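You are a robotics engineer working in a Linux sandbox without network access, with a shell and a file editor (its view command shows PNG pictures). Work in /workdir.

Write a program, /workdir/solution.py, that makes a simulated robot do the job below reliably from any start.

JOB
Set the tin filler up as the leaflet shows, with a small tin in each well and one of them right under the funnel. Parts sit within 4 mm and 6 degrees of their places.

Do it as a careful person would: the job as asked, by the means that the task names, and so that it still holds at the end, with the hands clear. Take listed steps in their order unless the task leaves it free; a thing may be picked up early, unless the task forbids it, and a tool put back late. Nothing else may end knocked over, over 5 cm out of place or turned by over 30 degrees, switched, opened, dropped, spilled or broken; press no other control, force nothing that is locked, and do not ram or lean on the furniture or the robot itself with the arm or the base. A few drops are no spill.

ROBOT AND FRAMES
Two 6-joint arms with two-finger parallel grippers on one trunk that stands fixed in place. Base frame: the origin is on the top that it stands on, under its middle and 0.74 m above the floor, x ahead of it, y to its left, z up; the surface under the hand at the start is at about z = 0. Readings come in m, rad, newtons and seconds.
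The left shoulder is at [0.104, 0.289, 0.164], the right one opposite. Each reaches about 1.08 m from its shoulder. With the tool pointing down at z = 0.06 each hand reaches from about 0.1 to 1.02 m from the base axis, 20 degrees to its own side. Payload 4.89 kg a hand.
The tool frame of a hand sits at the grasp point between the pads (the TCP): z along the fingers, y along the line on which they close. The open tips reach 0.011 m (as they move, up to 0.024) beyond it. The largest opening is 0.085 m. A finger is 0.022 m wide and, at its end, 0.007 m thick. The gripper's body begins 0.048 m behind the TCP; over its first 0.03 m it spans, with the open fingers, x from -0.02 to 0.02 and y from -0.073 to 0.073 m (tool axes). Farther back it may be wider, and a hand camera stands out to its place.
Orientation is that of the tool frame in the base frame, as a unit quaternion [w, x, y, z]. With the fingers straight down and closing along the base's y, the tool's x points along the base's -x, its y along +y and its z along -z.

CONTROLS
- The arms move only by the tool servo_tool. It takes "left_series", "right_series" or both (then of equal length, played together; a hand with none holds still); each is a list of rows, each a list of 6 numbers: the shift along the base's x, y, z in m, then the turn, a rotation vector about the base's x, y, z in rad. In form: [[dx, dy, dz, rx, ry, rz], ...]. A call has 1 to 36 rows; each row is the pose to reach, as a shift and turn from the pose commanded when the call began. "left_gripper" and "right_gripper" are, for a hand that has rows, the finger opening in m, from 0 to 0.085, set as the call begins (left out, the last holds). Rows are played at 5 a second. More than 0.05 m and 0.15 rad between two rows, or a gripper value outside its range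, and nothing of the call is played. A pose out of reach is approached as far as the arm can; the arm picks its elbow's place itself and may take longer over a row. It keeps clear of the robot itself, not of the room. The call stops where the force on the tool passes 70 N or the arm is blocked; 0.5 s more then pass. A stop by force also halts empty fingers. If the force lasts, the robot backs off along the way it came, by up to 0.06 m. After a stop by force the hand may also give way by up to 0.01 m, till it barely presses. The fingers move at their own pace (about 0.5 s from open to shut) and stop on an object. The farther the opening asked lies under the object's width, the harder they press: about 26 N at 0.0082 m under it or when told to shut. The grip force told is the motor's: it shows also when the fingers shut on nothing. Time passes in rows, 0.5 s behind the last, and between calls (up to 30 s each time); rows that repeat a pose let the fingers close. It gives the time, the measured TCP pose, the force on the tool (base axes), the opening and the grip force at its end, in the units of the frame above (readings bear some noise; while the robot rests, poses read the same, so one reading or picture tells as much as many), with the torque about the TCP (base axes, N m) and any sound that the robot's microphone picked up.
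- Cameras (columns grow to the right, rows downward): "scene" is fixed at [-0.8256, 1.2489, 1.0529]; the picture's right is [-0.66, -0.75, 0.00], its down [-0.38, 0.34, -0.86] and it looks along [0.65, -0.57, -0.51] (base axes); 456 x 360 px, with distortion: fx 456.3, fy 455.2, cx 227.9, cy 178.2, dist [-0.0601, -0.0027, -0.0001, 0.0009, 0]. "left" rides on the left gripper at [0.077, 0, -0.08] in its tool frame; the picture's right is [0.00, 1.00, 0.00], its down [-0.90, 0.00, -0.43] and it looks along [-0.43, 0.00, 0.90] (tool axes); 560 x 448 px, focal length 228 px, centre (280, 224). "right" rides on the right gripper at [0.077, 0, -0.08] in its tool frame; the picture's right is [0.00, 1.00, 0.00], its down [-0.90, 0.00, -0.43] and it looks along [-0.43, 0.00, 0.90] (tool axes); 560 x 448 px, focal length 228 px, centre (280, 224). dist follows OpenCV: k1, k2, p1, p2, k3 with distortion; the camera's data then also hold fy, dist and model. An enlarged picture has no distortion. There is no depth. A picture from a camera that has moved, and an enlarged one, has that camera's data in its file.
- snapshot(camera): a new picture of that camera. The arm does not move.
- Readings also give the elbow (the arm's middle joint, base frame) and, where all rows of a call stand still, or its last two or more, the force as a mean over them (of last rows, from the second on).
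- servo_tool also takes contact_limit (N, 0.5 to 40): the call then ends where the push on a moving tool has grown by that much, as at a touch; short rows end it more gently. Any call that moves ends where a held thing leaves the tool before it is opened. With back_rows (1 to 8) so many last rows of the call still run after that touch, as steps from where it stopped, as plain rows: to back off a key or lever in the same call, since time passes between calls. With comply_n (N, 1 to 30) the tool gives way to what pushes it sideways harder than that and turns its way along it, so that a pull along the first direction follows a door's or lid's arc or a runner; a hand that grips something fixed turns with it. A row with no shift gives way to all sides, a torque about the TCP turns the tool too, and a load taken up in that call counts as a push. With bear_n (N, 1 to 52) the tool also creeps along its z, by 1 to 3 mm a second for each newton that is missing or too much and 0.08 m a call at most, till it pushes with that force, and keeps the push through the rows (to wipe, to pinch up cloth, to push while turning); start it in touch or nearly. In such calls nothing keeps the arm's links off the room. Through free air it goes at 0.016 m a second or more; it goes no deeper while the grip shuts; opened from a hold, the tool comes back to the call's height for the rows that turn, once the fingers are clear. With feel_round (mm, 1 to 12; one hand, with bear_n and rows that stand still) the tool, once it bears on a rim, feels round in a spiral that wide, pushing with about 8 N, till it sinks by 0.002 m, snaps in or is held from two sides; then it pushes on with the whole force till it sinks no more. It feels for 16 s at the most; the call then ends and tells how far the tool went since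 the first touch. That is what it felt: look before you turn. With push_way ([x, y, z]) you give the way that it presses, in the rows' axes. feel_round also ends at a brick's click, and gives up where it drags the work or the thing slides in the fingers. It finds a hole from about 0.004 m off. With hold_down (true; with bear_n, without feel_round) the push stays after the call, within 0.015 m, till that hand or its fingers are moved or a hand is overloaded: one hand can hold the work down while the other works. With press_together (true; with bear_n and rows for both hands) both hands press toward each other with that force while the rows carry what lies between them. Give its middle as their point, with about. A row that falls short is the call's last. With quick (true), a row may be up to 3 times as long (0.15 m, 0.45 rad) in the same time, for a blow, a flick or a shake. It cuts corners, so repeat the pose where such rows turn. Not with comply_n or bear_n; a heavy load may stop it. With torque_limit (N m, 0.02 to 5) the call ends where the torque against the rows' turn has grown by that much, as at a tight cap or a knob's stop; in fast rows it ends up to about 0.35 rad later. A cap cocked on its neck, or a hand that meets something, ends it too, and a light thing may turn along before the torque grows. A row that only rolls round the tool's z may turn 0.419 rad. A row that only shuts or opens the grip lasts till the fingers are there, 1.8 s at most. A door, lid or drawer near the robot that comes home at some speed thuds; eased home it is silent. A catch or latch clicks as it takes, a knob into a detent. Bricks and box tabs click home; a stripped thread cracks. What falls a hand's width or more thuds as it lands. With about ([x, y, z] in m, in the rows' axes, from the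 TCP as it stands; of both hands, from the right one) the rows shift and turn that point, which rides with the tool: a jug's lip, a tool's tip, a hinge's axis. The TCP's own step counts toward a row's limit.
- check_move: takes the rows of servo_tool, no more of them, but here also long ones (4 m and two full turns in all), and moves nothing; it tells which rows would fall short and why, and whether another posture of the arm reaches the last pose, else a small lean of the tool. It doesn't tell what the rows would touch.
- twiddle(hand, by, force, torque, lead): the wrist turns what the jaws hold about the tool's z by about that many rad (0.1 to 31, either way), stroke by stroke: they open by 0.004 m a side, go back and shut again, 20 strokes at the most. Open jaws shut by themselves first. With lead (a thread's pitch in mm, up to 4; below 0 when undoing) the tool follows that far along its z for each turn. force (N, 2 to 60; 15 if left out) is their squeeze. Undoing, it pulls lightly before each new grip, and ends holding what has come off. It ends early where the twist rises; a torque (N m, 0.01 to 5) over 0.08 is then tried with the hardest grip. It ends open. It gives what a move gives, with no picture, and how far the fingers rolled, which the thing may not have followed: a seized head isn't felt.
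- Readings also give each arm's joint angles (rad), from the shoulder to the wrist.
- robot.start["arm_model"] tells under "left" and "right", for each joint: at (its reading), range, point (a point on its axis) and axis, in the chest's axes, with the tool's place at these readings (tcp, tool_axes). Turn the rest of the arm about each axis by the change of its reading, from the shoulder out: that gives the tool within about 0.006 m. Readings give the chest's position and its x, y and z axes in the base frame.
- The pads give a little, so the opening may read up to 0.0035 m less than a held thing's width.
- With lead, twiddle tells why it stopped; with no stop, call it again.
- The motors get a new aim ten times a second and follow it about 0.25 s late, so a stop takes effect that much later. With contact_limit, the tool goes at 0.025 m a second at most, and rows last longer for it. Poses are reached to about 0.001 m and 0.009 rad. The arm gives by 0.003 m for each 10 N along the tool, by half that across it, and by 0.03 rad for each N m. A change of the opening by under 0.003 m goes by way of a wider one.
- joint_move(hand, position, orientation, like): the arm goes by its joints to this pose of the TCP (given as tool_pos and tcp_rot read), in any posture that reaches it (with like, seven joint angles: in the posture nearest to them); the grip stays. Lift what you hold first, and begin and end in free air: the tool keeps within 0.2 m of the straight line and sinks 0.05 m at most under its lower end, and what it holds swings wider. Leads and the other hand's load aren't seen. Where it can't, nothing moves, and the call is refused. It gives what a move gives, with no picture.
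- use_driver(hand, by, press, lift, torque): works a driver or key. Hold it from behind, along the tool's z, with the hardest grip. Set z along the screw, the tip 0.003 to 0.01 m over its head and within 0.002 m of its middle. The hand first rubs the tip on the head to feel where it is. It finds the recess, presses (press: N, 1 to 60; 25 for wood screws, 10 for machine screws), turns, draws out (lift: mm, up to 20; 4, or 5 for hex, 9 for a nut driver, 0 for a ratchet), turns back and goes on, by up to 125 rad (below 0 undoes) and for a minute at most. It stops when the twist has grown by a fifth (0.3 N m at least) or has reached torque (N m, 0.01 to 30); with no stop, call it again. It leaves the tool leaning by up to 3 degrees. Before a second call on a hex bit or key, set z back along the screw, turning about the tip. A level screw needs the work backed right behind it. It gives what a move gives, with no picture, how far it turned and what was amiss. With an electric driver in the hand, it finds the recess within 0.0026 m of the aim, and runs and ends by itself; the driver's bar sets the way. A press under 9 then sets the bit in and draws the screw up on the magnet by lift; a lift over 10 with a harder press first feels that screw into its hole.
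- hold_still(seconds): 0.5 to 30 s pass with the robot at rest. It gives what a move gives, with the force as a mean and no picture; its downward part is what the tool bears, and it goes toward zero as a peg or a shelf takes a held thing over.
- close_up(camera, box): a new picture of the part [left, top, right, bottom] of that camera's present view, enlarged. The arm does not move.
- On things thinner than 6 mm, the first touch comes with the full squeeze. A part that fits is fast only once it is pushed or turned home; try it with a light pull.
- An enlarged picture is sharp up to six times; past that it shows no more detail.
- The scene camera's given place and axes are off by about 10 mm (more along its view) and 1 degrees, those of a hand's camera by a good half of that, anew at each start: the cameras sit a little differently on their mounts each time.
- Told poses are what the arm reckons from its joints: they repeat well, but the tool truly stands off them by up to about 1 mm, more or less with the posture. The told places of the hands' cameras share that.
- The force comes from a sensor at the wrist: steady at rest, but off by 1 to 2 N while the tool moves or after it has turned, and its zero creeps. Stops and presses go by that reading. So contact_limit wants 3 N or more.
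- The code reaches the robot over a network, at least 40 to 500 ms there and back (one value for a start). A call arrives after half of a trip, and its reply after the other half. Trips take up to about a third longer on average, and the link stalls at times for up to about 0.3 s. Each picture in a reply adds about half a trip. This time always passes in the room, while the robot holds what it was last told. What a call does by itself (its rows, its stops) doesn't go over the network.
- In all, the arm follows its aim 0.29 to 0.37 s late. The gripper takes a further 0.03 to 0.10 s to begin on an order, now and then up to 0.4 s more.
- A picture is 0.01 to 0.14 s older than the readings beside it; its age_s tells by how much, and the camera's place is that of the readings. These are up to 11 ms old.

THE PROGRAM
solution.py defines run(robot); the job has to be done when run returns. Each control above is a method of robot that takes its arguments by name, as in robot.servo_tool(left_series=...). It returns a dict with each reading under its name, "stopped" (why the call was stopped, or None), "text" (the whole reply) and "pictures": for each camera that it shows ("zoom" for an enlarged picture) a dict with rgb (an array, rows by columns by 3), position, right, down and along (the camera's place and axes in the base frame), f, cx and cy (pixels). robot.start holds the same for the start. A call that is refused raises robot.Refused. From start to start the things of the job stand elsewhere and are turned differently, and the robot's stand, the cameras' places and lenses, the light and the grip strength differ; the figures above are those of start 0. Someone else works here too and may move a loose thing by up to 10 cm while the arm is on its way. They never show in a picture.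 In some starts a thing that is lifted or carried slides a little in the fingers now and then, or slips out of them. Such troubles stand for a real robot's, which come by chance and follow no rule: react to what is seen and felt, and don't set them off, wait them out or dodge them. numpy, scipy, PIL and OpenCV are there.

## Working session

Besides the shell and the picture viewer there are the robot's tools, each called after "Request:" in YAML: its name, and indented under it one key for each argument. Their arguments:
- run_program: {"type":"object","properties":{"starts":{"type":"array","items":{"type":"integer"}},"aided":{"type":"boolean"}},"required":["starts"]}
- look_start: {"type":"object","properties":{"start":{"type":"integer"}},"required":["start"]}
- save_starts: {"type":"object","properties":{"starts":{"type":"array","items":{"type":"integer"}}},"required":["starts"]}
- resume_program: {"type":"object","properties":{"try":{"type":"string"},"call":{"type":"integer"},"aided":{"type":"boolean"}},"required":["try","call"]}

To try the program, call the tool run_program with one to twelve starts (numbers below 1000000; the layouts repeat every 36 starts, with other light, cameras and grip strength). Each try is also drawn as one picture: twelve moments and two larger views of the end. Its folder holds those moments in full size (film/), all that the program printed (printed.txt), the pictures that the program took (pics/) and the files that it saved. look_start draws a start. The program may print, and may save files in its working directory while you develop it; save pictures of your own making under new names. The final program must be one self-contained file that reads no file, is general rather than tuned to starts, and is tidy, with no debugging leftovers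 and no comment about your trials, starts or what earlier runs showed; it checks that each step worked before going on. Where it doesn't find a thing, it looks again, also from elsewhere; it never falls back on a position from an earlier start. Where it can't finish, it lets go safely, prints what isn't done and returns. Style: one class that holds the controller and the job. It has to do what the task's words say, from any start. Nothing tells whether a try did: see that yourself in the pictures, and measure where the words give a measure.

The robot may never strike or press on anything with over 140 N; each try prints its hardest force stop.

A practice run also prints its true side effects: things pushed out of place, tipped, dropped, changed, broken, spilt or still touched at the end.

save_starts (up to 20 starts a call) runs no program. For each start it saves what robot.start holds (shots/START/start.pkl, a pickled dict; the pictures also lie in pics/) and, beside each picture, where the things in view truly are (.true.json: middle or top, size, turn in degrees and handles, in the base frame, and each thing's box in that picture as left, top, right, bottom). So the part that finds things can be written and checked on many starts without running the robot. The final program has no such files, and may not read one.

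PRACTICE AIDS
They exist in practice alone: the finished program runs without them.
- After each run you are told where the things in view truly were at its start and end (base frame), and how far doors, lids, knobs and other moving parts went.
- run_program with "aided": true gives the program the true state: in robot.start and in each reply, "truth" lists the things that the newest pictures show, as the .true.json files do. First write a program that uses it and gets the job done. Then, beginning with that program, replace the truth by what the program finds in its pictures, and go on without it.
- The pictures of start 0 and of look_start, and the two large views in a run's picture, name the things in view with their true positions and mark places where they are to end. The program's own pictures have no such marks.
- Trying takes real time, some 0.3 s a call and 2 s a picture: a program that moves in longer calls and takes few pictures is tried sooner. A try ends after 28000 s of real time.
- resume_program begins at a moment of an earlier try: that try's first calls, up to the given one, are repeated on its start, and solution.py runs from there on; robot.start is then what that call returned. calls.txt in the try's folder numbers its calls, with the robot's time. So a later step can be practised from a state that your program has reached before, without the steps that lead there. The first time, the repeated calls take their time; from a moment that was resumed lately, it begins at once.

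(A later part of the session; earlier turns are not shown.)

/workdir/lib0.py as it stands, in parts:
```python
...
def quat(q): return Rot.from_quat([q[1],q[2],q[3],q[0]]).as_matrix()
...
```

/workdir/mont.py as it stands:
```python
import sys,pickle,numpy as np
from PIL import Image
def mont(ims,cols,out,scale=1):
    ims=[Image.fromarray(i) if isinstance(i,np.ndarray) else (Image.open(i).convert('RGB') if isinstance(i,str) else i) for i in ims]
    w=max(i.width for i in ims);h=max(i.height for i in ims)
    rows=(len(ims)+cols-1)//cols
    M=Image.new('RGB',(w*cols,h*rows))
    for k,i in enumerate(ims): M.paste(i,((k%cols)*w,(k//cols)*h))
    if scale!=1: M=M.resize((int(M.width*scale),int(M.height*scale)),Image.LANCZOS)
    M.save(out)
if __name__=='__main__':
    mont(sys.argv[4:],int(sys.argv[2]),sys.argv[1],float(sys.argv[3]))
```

View /workdir/v/s0.png

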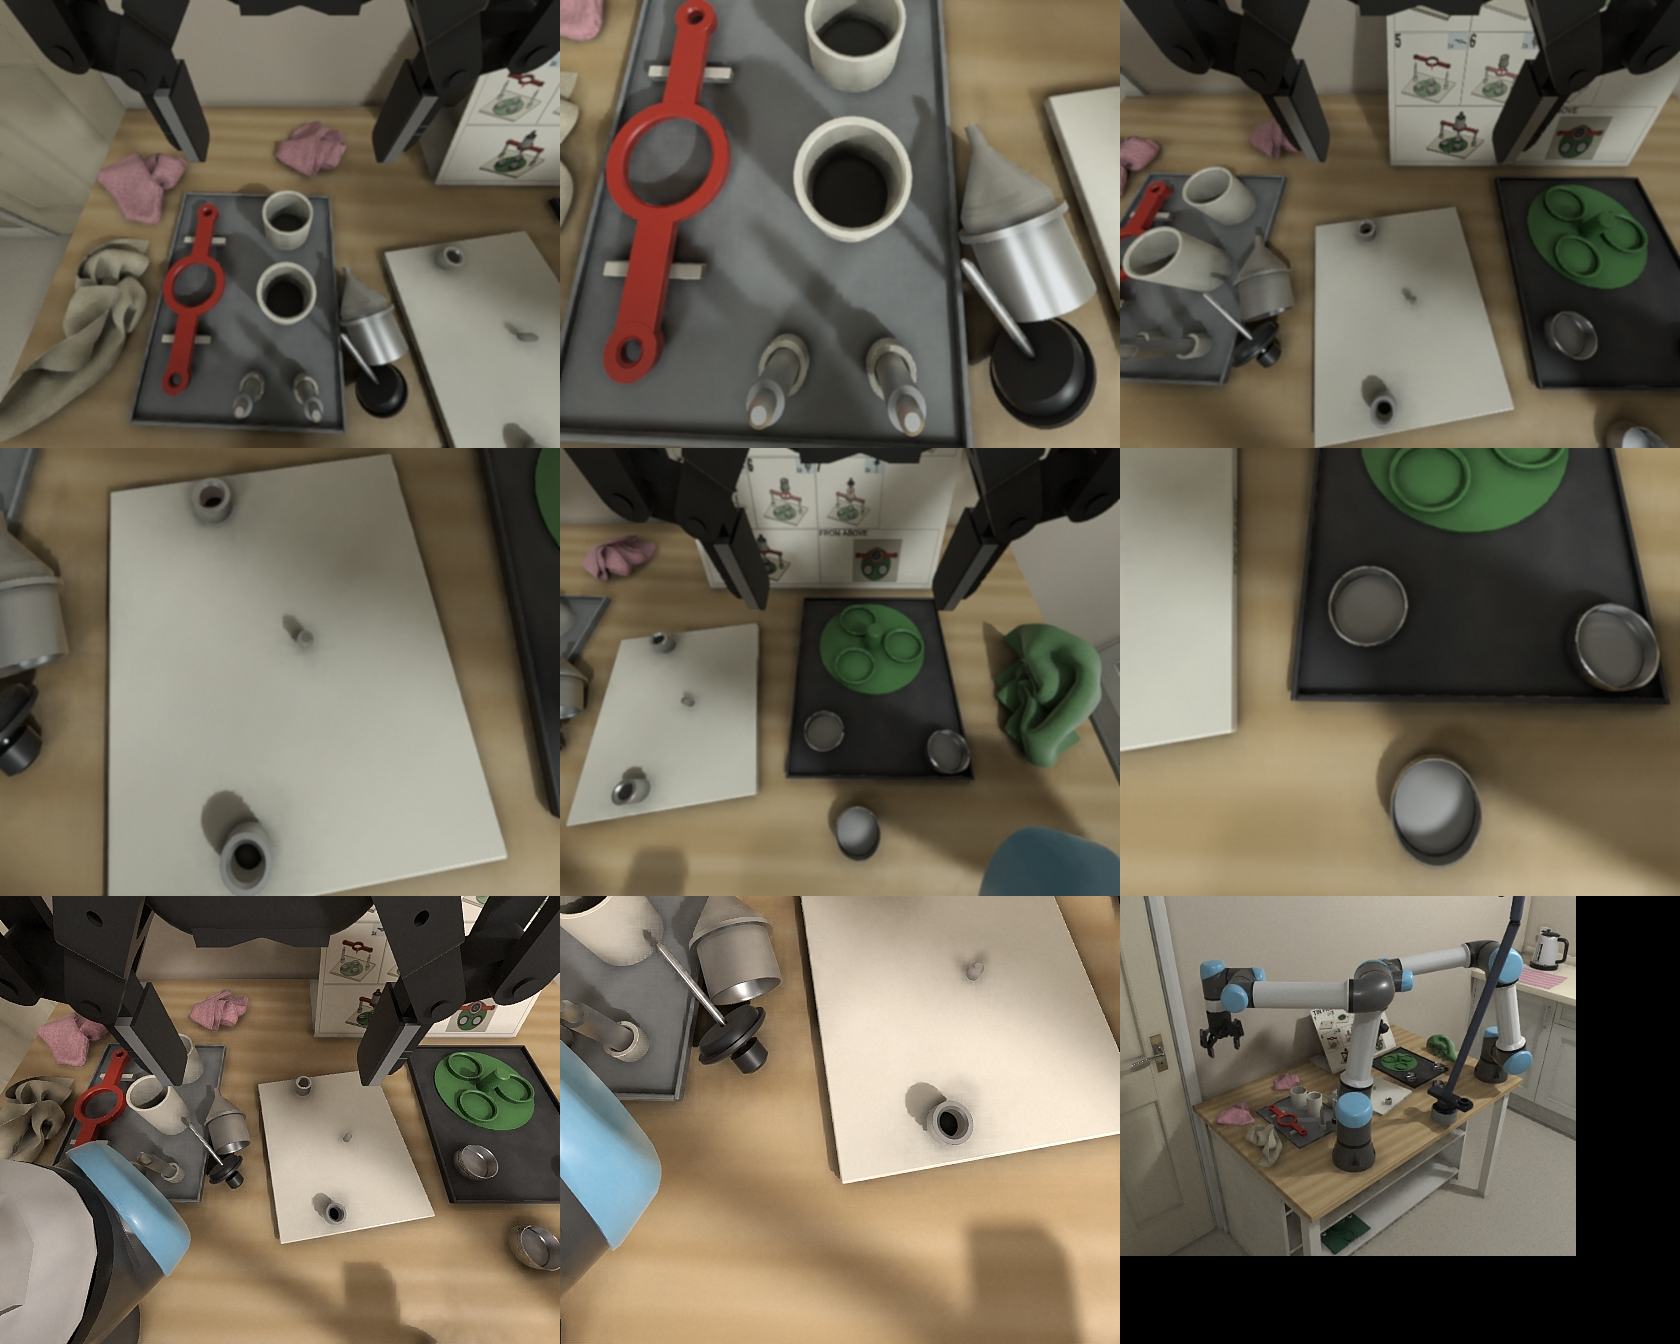

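View /workdir/v/s1.png

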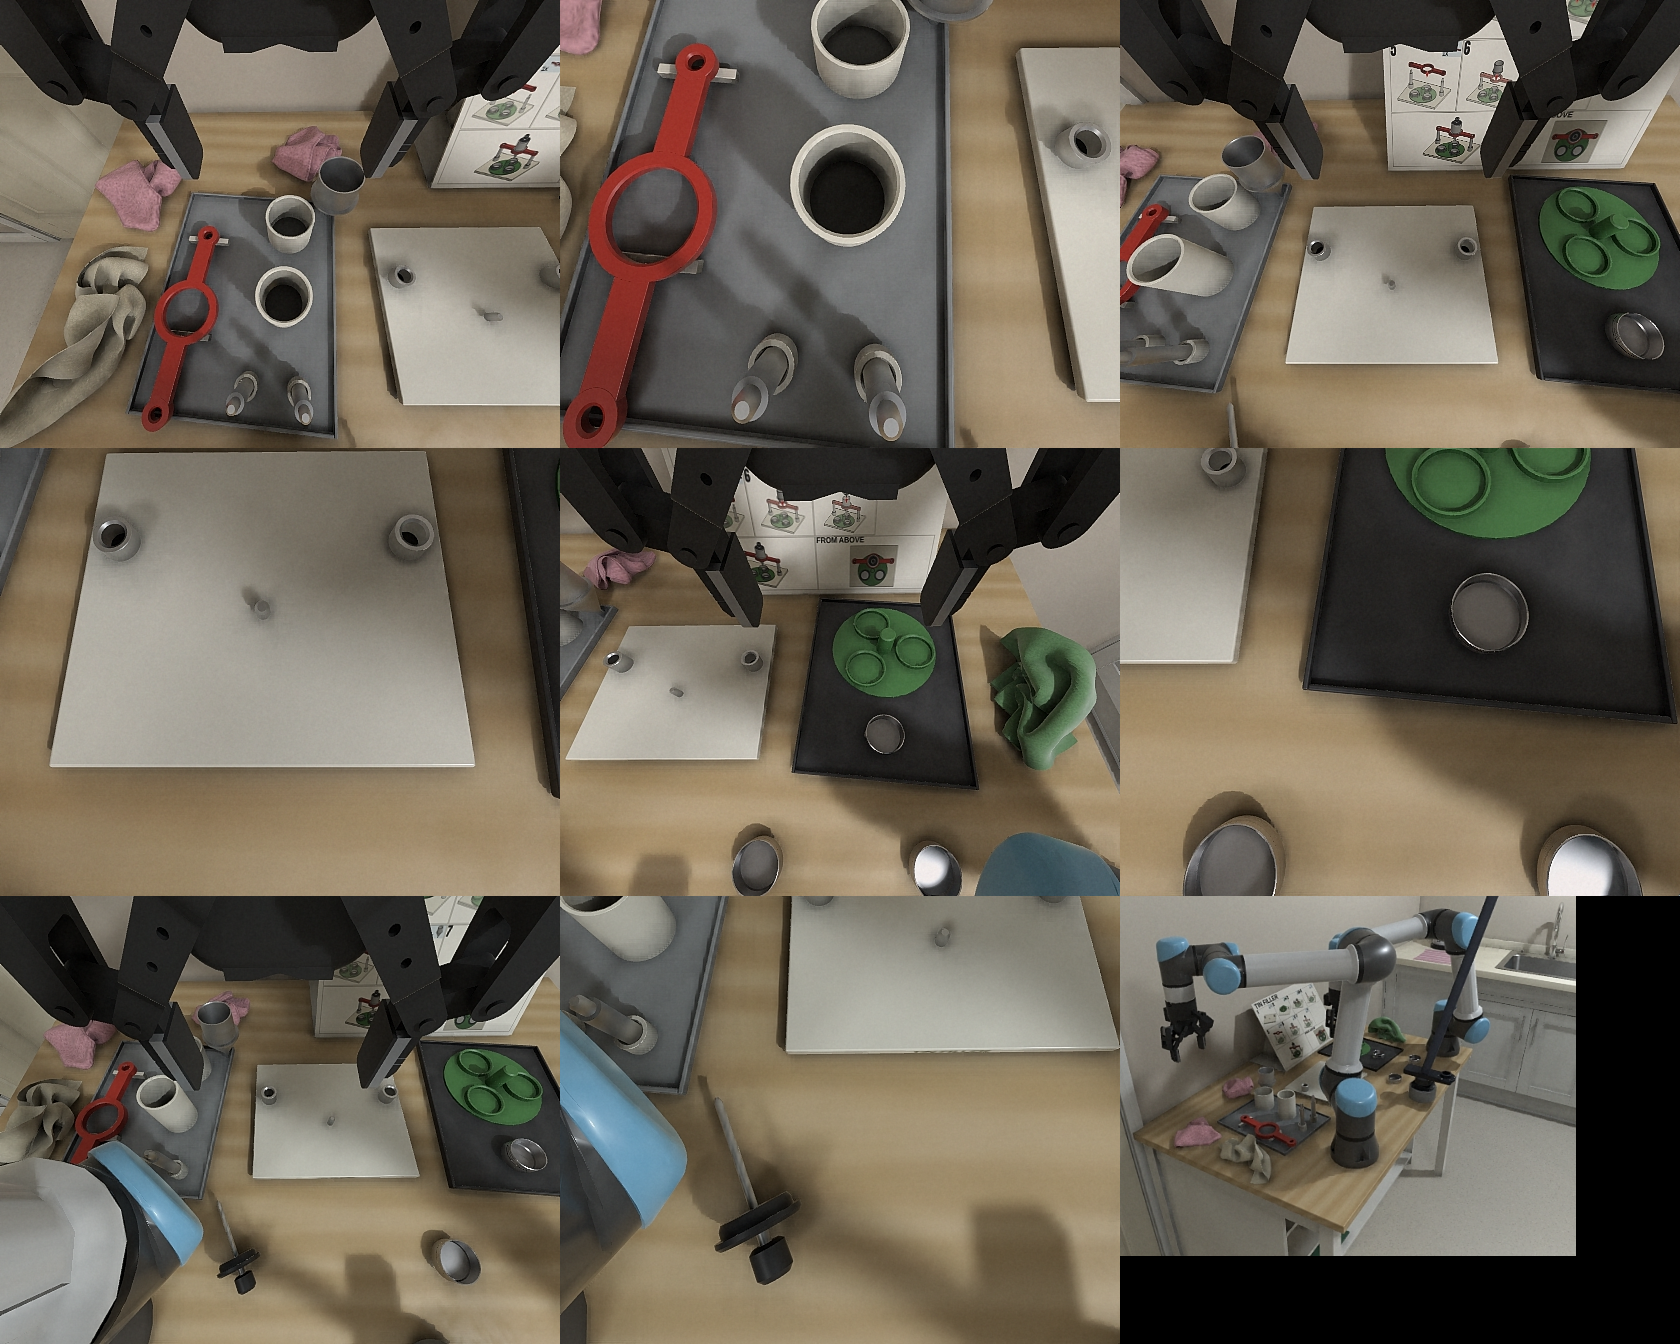

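View /workdir/runs/004_start6/film.png

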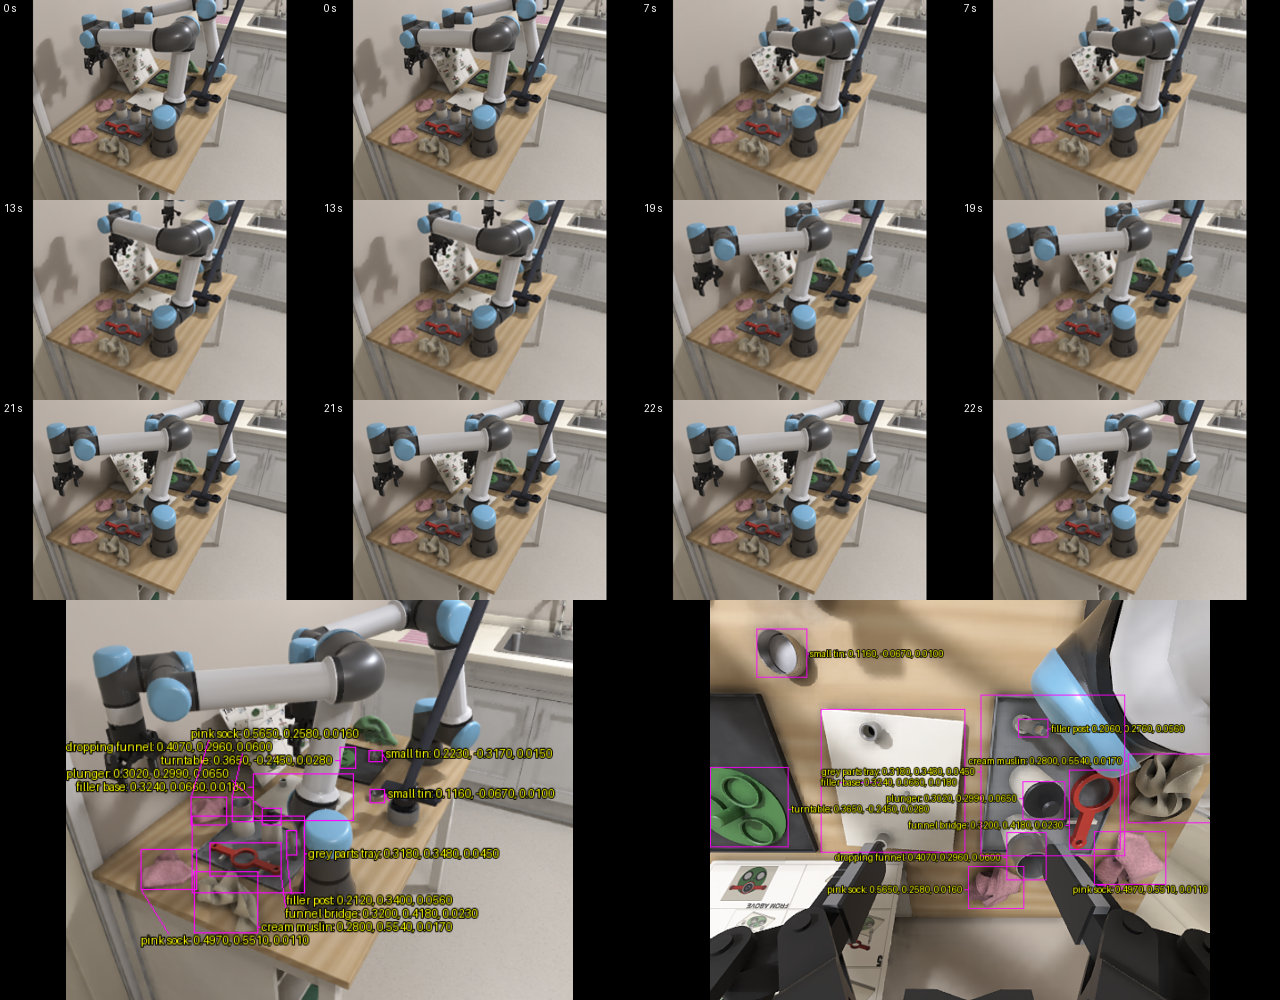

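```bash
cd /workdir
python3 -c "
import pickle,numpy as np
from lib0 import *
np.set_printoptions(precision=4,suppress=True)
for s in range(0,36):
    d=pickle.load(open(f'shots/{s}/start.pkl','rb'))
    o=[s]
    for h in ('left','right'):
        p=d['pictures'][h];R=quat(d[h+'_tcp_rot'])
        o+=[R.T@(p['position']-np.array(d[h+'_tool_pos'])),(R.T@p['along']).round(2),p['f'],p['rgb'].shape[:2],p.get('dist')]
    print(*o)
"
```

```text
0 [ 0.077   0.0009 -0.0793] [-0.43 -0.    0.9 ] 227.6 (448, 560) None [ 0.0775 -0.0001 -0.0801] [-0.43 -0.    0.9 ] 227.6 (448, 560) None
1 [ 0.077  -0.0007 -0.0798] [-0.43 -0.    0.9 ] 227.6 (448, 560) None [ 0.0766 -0.0002 -0.0803] [-0.43 -0.    0.9 ] 227.6 (448, 560) None
2 [ 0.0767 -0.0002 -0.0798] [-0.43  0.    0.9 ] 227.6 (448, 560) None [ 0.0767  0.0003 -0.0801] [-0.43  0.    0.9 ] 227.6 (448, 560) None
3 [ 0.077   0.0007 -0.0793] [-0.43  0.    0.9 ] 227.6 (448, 560) None [ 0.0774 -0.0001 -0.0801] [-0.43  0.    0.9 ] 227.6 (448, 560) None
4 [ 0.0766  0.0004 -0.0797] [-0.43 -0.    0.9 ] 227.6 (448, 560) None [ 0.0773  0.0001 -0.0803] [-0.43 -0.    0.9 ] 227.6 (448, 560) None
5 [ 0.0772  0.0006 -0.0796] [-0.43  0.    0.9 ] 227.6 (448, 560) None [ 0.0773 -0.0004 -0.0801] [-0.43  0.    0.9 ] 227.6 (448, 560) None
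6 [ 0.0759  0.0005 -0.0796] [-0.43  0.    0.9 ] 227.6 (448, 560) None [ 0.0774  0.0007 -0.0803] [-0.43  0.    0.9 ] 227.6 (448, 560) None
7 [ 0.0764 -0.0005 -0.0796] [-0.43  0.    0.9 ] 227.6 (448, 560) None [ 0.0765  0.0002 -0.0802] [-0.43  0.    0.9 ] 227.6 (448, 560) None
8 [ 0.076   0.0001 -0.0767] [-0.43  0.    0.9 ] 227.6 (448, 560) None [ 0.0771 -0.0002 -0.0802] [-0.43  0.    0.9 ] 227.6 (448, 560) None
9 [ 0.077   0.0009 -0.0795] [-0.43 -0.    0.9 ] 227.6 (448, 560) None [ 0.0774 -0.0003 -0.0805] [-0.43  0.    0.9 ] 227.6 (448, 560) None
10 [ 0.076   0.0005 -0.0795] [-0.43 -0.    0.9 ] 227.6 (448, 560) None [ 0.077   0.0003 -0.0803] [-0.43  0.    0.9 ] 227.6 (448, 560) None
11 [ 0.0766 -0.0008 -0.0796] [-0.43  0.    0.9 ] 227.6 (448, 560) None [ 0.0766  0.0003 -0.0801] [-0.43  0.    0.9 ] 227.6 (448, 560) None
12 [ 0.0769  0.0008 -0.0796] [-0.43  0.    0.9 ] 227.6 (448, 560) None [ 0.0749  0.     -0.0752] [-0.43  0.    0.9 ] 227.6 (448, 560) None
13 [ 0.076  -0.0003 -0.0793] [-0.43  0.    0.9 ] 227.6 (448, 560) None [ 0.0767  0.0003 -0.0802] [-0.43  0.    0.9 ] 227.6 (448, 560) None
14 [ 0.0775 -0.0003 -0.0795] [-0.43 -0.    0.9 ] 227.6 (448, 560) None [ 0.0766 -0.0003 -0.0804] [-0.43 -0.    0.9 ] 227.6 (448, 560) None
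15 [ 0.0769  0.0004 -0.0795] [-0.43  0.    0.9 ] 227.6 (448, 560) None [ 0.0773  0.     -0.0803] [-0.43  0.    0.9 ] 227.6 (448, 560) None
16 [ 0.0767 -0.0006 -0.0795] [-0.43 -0.    0.9 ] 227.6 (448, 560) None [ 0.0767  0.0006 -0.0802] [-0.43  0.    0.9 ] 227.6 (448, 560) None
17 [ 0.0776 -0.     -0.0795] [-0.43 -0.    0.9 ] 227.6 (448, 560) None [ 0.0769 -0.0002 -0.0799] [-0.43 -0.    0.9 ] 227.6 (448, 560) None
18 [ 0.0739  0.0002 -0.0721] [-0.43 -0.    0.9 ] 227.6 (448, 560) None [ 0.0771 -0.0004 -0.08  ] [-0.43 -0.    0.9 ] 227.6 (448, 560) None
19 [ 0.0764 -0.0003 -0.0797] [-0.43 -0.    0.9 ] 227.6 (448, 560) None [ 0.0767  0.0004 -0.0799] [-0.43 -0.    0.9 ] 227.6 (448, 560) None
20 [ 0.0773  0.0006 -0.0797] [-0.43  0.    0.9 ] 227.6 (448, 560) None [ 0.08   -0.0005 -0.0787] [-0.43  0.    0.9 ] 227.6 (448, 560) None
21 [ 0.0778 -0.0004 -0.0796] [-0.43  0.    0.9 ] 227.6 (448, 560) None [ 0.0764 -0.0005 -0.0801] [-0.43  0.    0.9 ] 227.6 (448, 560) None
22 [ 0.0766  0.0002 -0.0793] [-0.43  0.    0.9 ] 227.6 (448, 560) None [ 0.0794  0.0002 -0.0794] [-0.43  0.    0.9 ] 227.6 (448, 560) None
23 [ 0.0766 -0.0001 -0.0797] [-0.43 -0.    0.9 ] 227.6 (448, 560) None [ 0.077   0.0007 -0.08  ] [-0.43 -0.    0.9 ] 227.6 (448, 560) None
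24 [ 0.0774  0.0003 -0.0797] [-0.43  0.    0.9 ] 227.6 (448, 560) None [ 0.0772 -0.0003 -0.0803] [-0.43 -0.    0.9 ] 227.6 (448, 560) None
25 [ 0.0764  0.0003 -0.0796] [-0.43 -0.    0.9 ] 227.6 (448, 560) None [ 0.0771  0.0008 -0.0804] [-0.43 -0.    0.9 ] 227.6 (448, 560) None
26 [ 0.0775  0.0004 -0.0796] [-0.43  0.    0.9 ] 227.6 (448, 560) None [ 0.0773 -0.     -0.0804] [-0.43 -0.    0.9 ] 227.6 (448, 560) None
27 [ 0.0764  0.0006 -0.0798] [-0.43  0.    0.9 ] 227.6 (448, 560) None [ 0.0771  0.0003 -0.0805] [-0.43 -0.    0.9 ] 227.6 (448, 560) None
28 [ 0.0762 -0.     -0.0798] [-0.43  0.    0.9 ] 227.6 (448, 560) None [ 0.0769  0.0005 -0.08  ] [-0.43 -0.    0.9 ] 227.6 (448, 560) None
29 [ 0.077   0.0005 -0.0796] [-0.43  0.    0.9 ] 227.6 (448, 560) None [ 0.0773 -0.0001 -0.0803] [-0.43  0.    0.9 ] 227.6 (448, 560) None
30 [ 0.0764 -0.0004 -0.0793] [-0.43  0.    0.9 ] 227.6 (448, 560) None [ 0.0769  0.0007 -0.0803] [-0.43  0.    0.9 ] 227.6 (448, 560) None
31 [ 0.0775 -0.0001 -0.0796] [-0.43  0.    0.9 ] 227.6 (448, 560) None [ 0.0766 -0.0003 -0.0803] [-0.43  0.    0.9 ] 227.6 (448, 560) None
32 [ 0.0763  0.0005 -0.0797] [-0.43 -0.    0.9 ] 227.6 (448, 560) None [ 0.0772  0.0003 -0.08  ] [-0.43 -0.    0.9 ] 227.6 (448, 560) None
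33 [ 0.077   0.0002 -0.0799] [-0.43 -0.    0.9 ] 227.6 (448, 560) None [ 0.0774 -0.0001 -0.0799] [-0.43 -0.    0.9 ] 227.6 (448, 560) None
34 [ 0.0772 -0.0005 -0.08  ] [-0.43 -0.    0.9 ] 227.6 (448, 560) None [ 0.0766 -0.0001 -0.0801] [-0.43 -0.    0.9 ] 227.6 (448, 560) None
35 [ 0.0765  0.0001 -0.0795] [-0.43  0.    0.9 ] 227.6 (448, 560) None [ 0.077   0.0004 -0.0801] [-0.43  0.    0.9 ] 227.6 (448, 560) None
```

```bash
mkdir -p /workdir/src; cd /workdir; cat > src/a_arm.py <<'E'
"""Sets up the tin filler: turntable, three tins, two posts, bridge, funnel, plunger."""
import itertools
from types import SimpleNamespace as Record

import cv2
import numpy as np
from scipy.spatial import cKDTree
from scipy.spatial.transform import Rotation

# ---------------------------------------------------------------- poses (4 x 4 matrices)

HANDS = ("left", "right")
OTHER = {"left": "right", "right": "left"}
EX, EY, UP = np.eye(3)


def unit(v):
    return v / np.maximum(np.linalg.norm(v, axis=-1, keepdims=True), 1e-12)


def turn(rotvec):
    return Rotation.from_rotvec(rotvec).as_matrix()


def pose(place=(0, 0, 0), axes=np.eye(3)):
    out = np.eye(4)
    out[:3, :3], out[:3, 3] = axes, place
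    return out


def inverse(frame):
    return pose(-frame[:3, :3].T @ frame[:3, 3], frame[:3, :3].T)


def apply(frame, points):
    return np.asarray(points, float) @ frame[:3, :3].T + frame[:3, 3]


def shifted(frame, by):
    return pose(frame[:3, 3] + by, frame[:3, :3])


def difference(start, goal):
    """The shift and the rotation vector, in base axes, that take one pose to another."""
    spin = Rotation.from_matrix(goal[:3, :3] @ start[:3, :3].T).as_rotvec()
    return np.r_[goal[:3, 3] - start[:3, 3], spin]


def stepped(frame, step):
    return pose(frame[:3, 3] + step[:3], turn(step[3:]) @ frame[:3, :3])


def swing(a, b):
    """The shortest rotation that takes direction a to direction b."""
    axis = np.cross(a, b)
    if np.linalg.norm(axis) < 1e-9:
        axis = np.cross(a, EY if abs(a[1]) < 0.9 else EX) * 1e-9
    return turn(unit(axis) * np.arctan2(np.linalg.norm(axis), np.dot(a, b)))


def heading(angle):
    return np.array([np.cos(angle), np.sin(angle), 0.0])


def tilt_of(frame):
    return np.arccos(np.clip(frame[2, 2], -1, 1))


def yaw_of(frame):
    return np.arctan2(frame[1, 0], frame[0, 0])


def tool_down(yaw=0.0, pitch=0.0):
    """Tool axes: fingers down, the camera facing along yaw, the fingers pitched towards there."""
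    return turn(UP * yaw) @ turn(-EY * pitch) @ np.diag([-1.0, 1.0, -1.0])


def straight(start, goal, stride=0.04, angle=0.12):
    """Evenly spaced poses from start (left out) to goal."""
    step = difference(start, goal)
    count = int(max(np.linalg.norm(step[:3]) / stride, np.linalg.norm(step[3:]) / angle)) + 1
    return [stepped(start, step * (i + 1) / count) for i in range(count)]


# ---------------------------------------------------------------- the arms

ARM_FOOT = np.array([0.06, -0.42, 0.164])  # the right arm; the left one is its mirror image
UPPER_ARM, FOREARM, WRIST_SIDE, WRIST_LINK, HAND_LENGTH = 0.425, 0.392, 0.134, 0.1, 0.242
JOINT_LOW = np.array([-1.3, -1.3, 0.3, -1.0, 0.4, -2.95])
JOINT_HIGH = np.array([1.9, 1.8, 2.78, 4.6, 2.74, 2.95])
CAMERA_MOUNT = pose([0.077, 0, -0.08], np.array([[0, -0.9034, -0.4288], [1, 0, 0], [0, -0.4288, 0.9034]]))


def mirrored(hand, frames):
    flip = np.array([1.0, -1.0 if hand == "left" else 1.0, 1.0, 1.0])
    return frames * flip[:, None] * flip


def arm_chain(hand, joints):
    """For rows of joint angles: the tool poses, and the links as (start, end, radius)."""
    q = np.atleast_2d(joints).T[:, :, None]
    ahead, side = np.cos(q[0]) * EX + np.sin(q[0]) * EY, np.cos(q[0]) * EY - np.sin(q[0]) * EX

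    def leaning(angle):
        return np.sin(angle) * ahead + np.cos(angle) * UP

    foot = ARM_FOOT + 0 * ahead
    elbow = foot + UPPER_ARM * leaning(q[1])
    wrist = elbow + FOREARM * leaning(q[1] + q[2])
    out, top = leaning(q[1] + q[2] - q[3] + np.pi / 2), leaning(q[1] + q[2] - q[3])
    knuckle = wrist + WRIST_SIDE * side
    centre = knuckle + WRIST_LINK * out
    z = np.cos(q[4]) * side - np.sin(q[4]) * top
    x = -np.cos(q[5]) * out - np.sin(q[5]) * np.cross(z, out)
    tools = np.tile(np.eye(4), (len(z), 1, 1))
    tools[:, :3] = np.stack([x, np.cross(z, x), z, centre + HAND_LENGTH * z], axis=2)
    links = [(foot - 0.15 * UP, foot - 0.12 * UP, 0.077), (foot - 0.08 * UP, foot + 0.025 * UP, 0.062),
             (foot + 0.04 * side, foot + 0.158 * side, 0.061),
             (foot + 0.138 * side, elbow + 0.138 * side, 0.052),
             (elbow + 0.02 * side, elbow + 0.155 * side, 0.06),
             (elbow + 0.007 * side, wrist + 0.007 * side, 0.042),
             (wrist - 0.015 * side, knuckle, 0.042), (knuckle - 0.02 * out, centre, 0.042),
             (centre - 0.02 * z, centre + 0.085 * z, 0.044)]
    flip = np.array([1.0, -1.0 if hand == "left" else 1.0, 1.0])
    return mirrored(hand, tools), [(a * flip, b * flip, radius) for a, b, radius in links]


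def arm_joints(hand, tools):
    """Elbow-up joint angles for tool poses; NaN where a pose is out of the arm's range."""
    tools = mirrored(hand, np.reshape(tools, (-1, 4, 4)))
    x, z = tools[:, :3, 0], tools[:, :3, 2]
    centre = tools[:, :3, 3] - HAND_LENGTH * z - ARM_FOOT
    with np.errstate(invalid="ignore", divide="ignore"):
        pan = np.arctan2(centre[:, 1], centre[:, 0]) - np.arcsin(WRIST_SIDE / np.hypot(*centre.T[:2]))
        ahead = np.stack([np.cos(pan), np.sin(pan), 0 * pan], 1)
        side = np.cross(UP, ahead)
        across = (z * side).sum(1)
        top = unit(across[:, None] * side - z)
        out = np.cross(side, top)
        roll = np.arctan2(-(x * np.cross(z, out)).sum(1), -(x * out).sum(1))
        wrist = centre - WRIST_LINK * out
        far, high = (wrist * ahead).sum(1), wrist[:, 2]
        bend = np.arccos((far ** 2 + high ** 2 - UPPER_ARM ** 2 - FOREARM ** 2) / (2 * UPPER_ARM * FOREARM))
        lift = np.arctan2(far, high) - np.arctan2(FOREARM * np.sin(bend), UPPER_ARM + FOREARM * np.cos(bend))
        pitch = lift + bend - np.arctan2((top * ahead).sum(1), top[:, 2])
        joints = np.stack([pan, lift, bend, pitch, np.arccos(across), roll], 1)
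        joints[~((joints >= JOINT_LOW) & (joints <= JOINT_HIGH)).all(1)] = np.nan
    return joints


def finger_tip(width):
    """How far the finger tips stand beyond the TCP at this opening."""
    return np.sqrt(0.0575 ** 2 - (width / 2 - 0.0057) ** 2) - 0.033

E
python3 -c "
exec(open('src/a_arm.py').read())
import pickle
np.set_printoptions(precision=4,suppress=True)
from lib0 import quat
for s in (0,1):
  L=pickle.load(open(f'runs/004_start{s}/log.pkl','rb'))
  for l in L[:-1:2]:
    h=l['hand'];r=l['read'];q=np.delete(r[h+'_joint angles'],2)
    T=pose(r[h+'_tool_pos'],quat(r[h+'_tcp_rot']))
    p=l['pic'];C=pose(p['position'],np.array([p['right'],p['down'],p['along']]).T)
    print(h,difference(arm_chain(h,q)[0][0],T),(arm_joints(h,T)-q).round(3), difference(CAMERA_MOUNT,inverse(T)@C))
print(p['position'],p['right'])
"
```

```text
left [-0.0002 -0.0002  0.0003  0.0011 -0.0011 -0.002 ] [[ 0.001 -0.001  0.     0.     0.001 -0.001]] [-0.0002  0.0009  0.0005  0.0023  0.0021  0.0001]
left [ 0.0002  0.0005  0.0001  0.0007 -0.0012  0.    ] [[-0.001 -0.001  0.001  0.     0.001 -0.001]] [ 0.      0.0011  0.0004  0.0032  0.0011 -0.0003]
left [ 0.0001 -0.0004  0.0004 -0.0009  0.0006  0.    ] [[-0.     0.001 -0.002 -0.001 -0.001 -0.   ]] [ 0.0001  0.0011  0.0006  0.0024 -0.0007  0.0003]
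right [-0.0004 -0.0002  0.0003  0.0011 -0.0012  0.001 ] [[ 0.001 -0.002  0.002  0.002  0.001 -0.   ]] [ 0.     -0.0004 -0.0004 -0.0012  0.0006  0.0003]
left [ 0.0001  0.0001  0.0001  0.0011  0.0009 -0.001 ] [[ 0.001  0.001 -0.001 -0.001  0.001 -0.   ]] [ 0.0002 -0.0003  0.0002  0.001  -0.0001  0.0016]
left [-0.0004  0.0004 -0.0004  0.0013 -0.0003 -0.002 ] [[ 0.    -0.001  0.002  0.001  0.001 -0.002]] [ 0.0001 -0.0007  0.0005  0.0013  0.0007  0.0015]
left [-0.0003 -0.0001  0.0004 -0.0003  0.0009 -0.001 ] [[ 0.    -0.    -0.001 -0.001 -0.001 -0.001]] [ 0.0001 -0.0004  0.0006  0.0013 -0.0012  0.0017]
right [-0.      0.0001  0.0008  0.0011 -0.0012  0.001 ] [[ 0.    -0.001 -0.     0.     0.001 -0.001]] [-0.0004 -0.0005 -0.0002 -0.0025  0.0004  0.0022]
[0.1732 0.1801 0.3601] [ 0.0022  1.     -0.0015]
```

```bash
cd /workdir; cat >> src/a_arm.py <<'E'

def hand_balls(width):
    """Balls (x, y, z, radius) in the tool frame that cover the gripper and its camera."""
    tip, half = finger_tip(width), width / 2
    crank = 0.67 - 0.8 * width / 0.085
    outer = (0.0306 + 0.0318 * np.cos(crank), 0.0318 * np.sin(crank) - 0.083)
    bars = [((half + 0.004, tip - 0.004), (half + 0.005, tip - 0.034), 6, (-0.007, 0, 0.007), 0.0045),
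            ((half + 0.0085, tip - 0.042), (half + 0.0255, tip - 0.05), 3, (-0.007, 0.007), 0.008),
            ((half + 0.0075, tip - 0.0445), (0.0132, -0.077), 6, (-0.013, 0, 0.013), 0.007),
            ((half + 0.0235, tip - 0.053), outer, 5, (-0.004, 0.004), 0.009)]
    balls = [(x, sign * y, z, radius) for a, b, count, xs, radius in bars
             for y, z in np.linspace(a, b, count) for x in xs for sign in (-1, 1)]
    balls += [(0, 0, -0.1, 0.039), (0, 0, -0.125, 0.041), (0.055, 0, -0.125, 0.022)]
    balls += [(0.082 + 0.9 * a, b, -0.091 + 0.43 * a, 0.017) for a in (-0.01, 0.01) for b in (-0.01, 0.01)]
    return np.array(balls)


def arm_balls(hand, joints, carried):
    """Centres (rows, balls, 3), radii and link numbers of balls that cover an arm and its hand."""
    tools, links = arm_chain(hand, joints)
    centres, radii, owners = [], [], []
    for number, (a, b, radius) in enumerate(links):
        count = int(np.linalg.norm(b[0] - a[0]) / (0.6 * radius)) + 2
        centres.append(np.linspace(a, b, count, axis=1))
        radii += [radius] * count
        owners += [number] * count
    centres.append(np.einsum("nij,bj->nbi", tools[:, :3, :3], carried[:, :3]) + tools[:, None, :3, 3])
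    return np.concatenate(centres, 1), np.r_[radii, carried[:, 3]], np.r_[owners, [len(links)] * len(carried)]


def link_gap(centres, radii, link):
    """The least distance, for each row, between balls and a link."""
    a, b = (np.reshape(end, (-1, 1, 3)) for end in link[:2])
    share = np.clip(((centres - a) * (b - a)).sum(2) / ((b - a) ** 2).sum(2), 0, 1)
    return (np.linalg.norm(centres - a - share[..., None] * (b - a), axis=2) - radii).min(1) - link[2]

E
cat > dev1.py <<'E'

import pickle
class Dev:
    def __init__(s,robot):
        s.r=robot; s.last=robot.start; s.log=[]
    def tool(s,h):
        q=s.last[h+'_tcp_rot']
        return pose(s.last[h+'_tool_pos'],Rotation.from_quat(np.roll(q,-1)).as_matrix())
    def play(s,h,poses,**kw):
        for i in range(0,len(poses),20):
            T=s.tool(h)
            s.last=s.r.servo_tool(**{h+'_series':[difference(T,p).tolist() for p in poses[i:i+20]]},**kw)
            if s.last['stopped']: print(s.last['stopped'])
        return s.last
    def lin(s,h,T,stride=0.04,**kw): return s.play(h,straight(s.tool(h),T,stride)+[T],**kw)
    def jm(s,h,T):
        a=arm_joints(h,s.tool(h))[0]; b=T if T.shape==(6,) else arm_joints(h,T)[0]
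        if np.isnan(b).any(): print('unreachable',h,T[:3,3]); return False
        fine=arm_chain(h,np.linspace(a,b,300))[0]; out=[]; cur=fine[0]
        for p in fine:
            d=difference(cur,p)
            if np.linalg.norm(d[:3])>0.038 or np.linalg.norm(d[3:])>0.115: out.append(p);cur=p
        s.play(h,out+[fine[-1]]*2); return True
    def view(s,h,pt,dist,yaw,pitch):
        R=tool_down(yaw,pitch); C=pose((0,0,0),R)@CAMERA_MOUNT
        d=C[:3,:3]@unit(np.array([0,-0.25,1]))
        return s.jm(h,pose(np.array(pt)-d*dist-C[:3,3],R))
    def snap(s,h,pt=None,rad=0.05,tag=''):
        if pt is None: o=s.r.snapshot(camera=h)
        else:
            c=apply(inverse(s.tool(h)@CAMERA_MOUNT),pt); u,v=c[:2]/c[2]*227.6+[280,224]; r=max(rad/c[2]*227.6,37.4)
            o=s.r.close_up(camera=h,box=[float(x) for x in (u-1.25*r,v-r,u+1.25*r,v+r)])
        p=list(o['pictures'].values())[0]
        s.log.append(dict(pic=p,hand=h,tag=tag,read={k:v for k,v in s.last.items() if k not in('pictures','text','truth')},truth=o.get('truth')))
        return o
    def save(s): pickle.dump(s.log,open('log.pkl','wb'))
E
cat src/a_arm.py dev1.py > solution.py; cat >> solution.py <<'E'
def run(robot):
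    x=Dev(robot)
    try:
        x.lin('right',pose([0.45,-0.25,0.36],tool_down()))
        x.jm('left',pose([0.42,0.15,0.2],tool_down(-0.3)))
        x.view('right',[0.40,0.15,0.28],0.27,1.27,1.1); x.snap('right',[0.40,0.15,0.28],0.13,'hand')
        x.jm('left',pose([0.42,0.15,0.2],tool_down(1.27))); x.snap('right',[0.42,0.15,0.28],0.13,'hand')
        x.lin('left',x.tool('left'),left_gripper=0.02);x.r.hold_still(seconds=0.5); x.snap('right',[0.42,0.15,0.28],0.13,'hand'); x.snap('right',tag='hand')
        x.lin('left',x.tool('left'),left_gripper=0.085)
        x.jm('right',pose([0.45,-0.45,0.4],tool_down()))
        x.jm('left',pose([0.3,0.05,0.3],tool_down(-2.6,0.6))); x.snap('left',tag='mast');x.snap('scene',tag='mast')
        for tag,pt,rad,views in [
            ('base',[0.36,0.10,0.02],0.16,[(0.35,-3.14,0),(0.35,-1.57,0.3),(0.35,0,0.4),(0.35,1.5,0),(0.3,0,-0.25)]),
            ('table',[0.415,-0.195,0.02],0.1,[(0.27,0,-0.25),(0.28,-1.57,0.6)]),
            ('tin',[0.273,-0.195,0.015],0.04,[(0.2,-1.2,0.75),(0.2,0,-0.25)]),
            ('plunger',[0.15,0.07,0.03],0.07,[(0.26,-1.57,-0.25),(0.26,-3.0,0.3),(0.26,-1.57,0.2)]),
            ('bridge',[0.36,0.48,0.02],0.11,[(0.3,-1.57,-0.25)]),
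            ('tray',[0.36,0.41,0.02],0.16,[(0.33,-1.57,0.3),(0.33,0,-0.25)]),
            ('funnel',[0.45,0.36,0.1],0.06,[(0.22,0,-0.25)]),
            ]:
            x.lin('left',pose(np.r_[x.tool('left')[:2,3],0.25],x.tool('left')[:3,:3]))
            for d,y,p in views:
                if x.view('left',pt,d,y,p): x.snap('left',pt,rad,tag)
        x.lin('left',shifted(x.tool('left'),[0,0,0.1]))
        x.jm('left',np.array([0,-0.6,1.2,0.6,1.57,0]))
        x.jm('right',pose([0.3,0.15,0.3],tool_down(1.4)))
        for tag,pt,rad,views in [
            ('post',[0.25,0.34,0.06],0.06,[(0.24,1.57,0.9),(0.24,2.2,0.6),(0.25,1.57,-0.1)]),
            ('funnel',[0.45,0.36,0.07],0.08,[(0.27,1.0,0.9)]),
            ('base',[0.36,0.10,0.02],0.16,[(0.35,1.57,0.7),(0.35,3.1,0),(0.35,0,0.3),(0.35,-1.5,0)]),
            ('socket',[0.41,-0.005,0.025],0.03,[(0.18,0.8,-0.25),(0.18,0.8,0.7)]),
            ('pin',[0.36,0.1,0.02],0.03,[(0.18,0.8,0.7)]),
            ]:
            for d,y,p in views:
                if x.view('right',pt,d,y,p): x.snap('right',pt,rad,tag)
    finally: x.save()
E
```

```text
(no output)
```

Request:
run_program:
  starts: [27]
  aided: true

```text
start 27: the program ran to its end; ended at 154 s after 82 calls; force stops 0; side effects: none; picture: runs/005_start27/film.png
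truly, at the start (base frame, m): filler base middle [0.355, 0.095, 0.018], turned -90.0 degrees; turntable middle [0.415, -0.195, 0.028], turned -65.0 degrees; small tin middle [0.157, -0.165, 0.01], turned 158.0 degrees; small tin middle [0.273, -0.195, 0.015], turned -90.0 degrees; filler post middle [0.251, 0.401, 0.056], turned -93.0 degrees; filler post middle [0.249, 0.341, 0.056], turned -93.0 degrees; funnel bridge middle [0.365, 0.481, 0.023], turned -3.0 degrees; dropping funnel middle [0.45, 0.357, 0.06], turned -93.0 degrees; plunger middle [0.149, 0.072, 0.029], turned -36.0 degrees; filler leaflet middle [0.64, -0.105, 0.133], turned -90.0 degrees; pink sock middle [0.615, 0.308, 0.016], its own corners (two of the hem, then the upper outer ends) [[0.684, 0.298, 0.01], [0.577, 0.288, 0.049], [0.658, 0.307, 0.002], [0.659, 0.252, 0.009]], the middle of its top edge [0.611, 0.352, 0.001], 40% lying open; grey parts tray middle [0.362, 0.411, 0.045], turned -93.0 degrees; black parts tray middle [0.365, -0.195, 0.006], turned -90.0 degrees; pink sock middle [0.547, 0.601, 0.011], its own corners (two of the hem, then the upper outer ends) [[0.469, 0.563, 0.003], [0.573, 0.598, 0.019], [0.566, 0.584, 0.002], [0.55, 0.603, 0.001]], the middle of its top edge [0.549, 0.682, 0.005], 45% lying open; cream muslin middle [0.33, 0.604, 0.017], its own corners [[0.439, 0.57, 0.001], [0.339, 0.588, 0.001], [0.252, 0.687, 0.002], [0.359, 0.556, 0.051]], 24% lying open
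truly, at the end (base frame, m): filler base middle [0.355, 0.095, 0.018], turned -90.0 degrees; turntable middle [0.415, -0.195, 0.028], turned -65.0 degrees; small tin middle [0.157, -0.165, 0.01], turned 158.0 degrees; small tin middle [0.273, -0.195, 0.015], turned -90.0 degrees; small tin middle [0.176, -0.263, 0.01], turned 171.0 degrees; filler post middle [0.251, 0.401, 0.056], turned -93.0 degrees; filler post middle [0.249, 0.341, 0.056], turned -93.0 degrees; funnel bridge middle [0.365, 0.481, 0.023], turned -3.0 degrees; dropping funnel middle [0.45, 0.357, 0.06], turned -93.0 degrees; plunger middle [0.149, 0.072, 0.029], turned -36.0 degrees; black parts tray middle [0.365, -0.195, 0.006], turned -90.0 degrees; grey parts tray middle [0.362, 0.411, 0.045], turned -93.0 degrees; filler leaflet middle [0.64, -0.105, 0.133], turned -90.0 degrees; pink sock middle [0.615, 0.308, 0.016], its own corners (two of the hem, then the upper outer ends) [[0.684, 0.298, 0.01], [0.577, 0.288, 0.049], [0.658, 0.307, 0.002], [0.659, 0.252, 0.009]], the middle of its top edge [0.611, 0.352, 0.001], 40% lying open
```

```bash
cd /workdir; python3 -c "
from mont import *
L=pickle.load(open(f'runs/005_start27/log.pkl','rb'))
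print([(i,l['tag'],l['pic']['rgb'].shape[:2]) for i,l in enumerate(L)])
I=[l['pic']['rgb'][::-1,::-1].copy() if l['hand']!='scene' else l['pic']['rgb'] for l in L]
mont([I[i] for i in (0,1,2,4,11,12,13,14,15)],3,'v/a.png')
mont([I[i] for i in (16,18,21,22,23,25,30,31,32)],3,'v/b.png')
"
```

```text
[(0, 'hand', (448, 560)), (1, 'hand', (448, 560)), (2, 'hand', (448, 560)), (3, 'hand', (448, 560)), (4, 'mast', (448, 560)), (5, 'mast', (360, 456)), (6, 'base', (448, 560)), (7, 'base', (448, 560)), (8, 'base', (448, 560)), (9, 'base', (448, 560)), (10, 'base', (448, 560)), (11, 'table', (448, 560)), (12, 'table', (448, 560)), (13, 'tin', (448, 560)), (14, 'tin', (448, 560)), (15, 'plunger', (448, 560)), (16, 'plunger', (448, 560)), (17, 'plunger', (448, 560)), (18, 'bridge', (448, 560)), (19, 'tray', (448, 560)), (20, 'tray', (448, 560)), (21, 'funnel', (448, 560)), (22, 'post', (448, 560)), (23, 'post', (448, 560)), (24, 'post', (448, 560)), (25, 'funnel', (448, 560)), (26, 'base', (448, 560)), (27, 'base', (448, 560)), (28, 'base', (448, 560)), (29, 'base', (448, 560)), (30, 'socket', (448, 560)), (31, 'socket', (448, 560)), (32, 'pin', (448, 560))]
```

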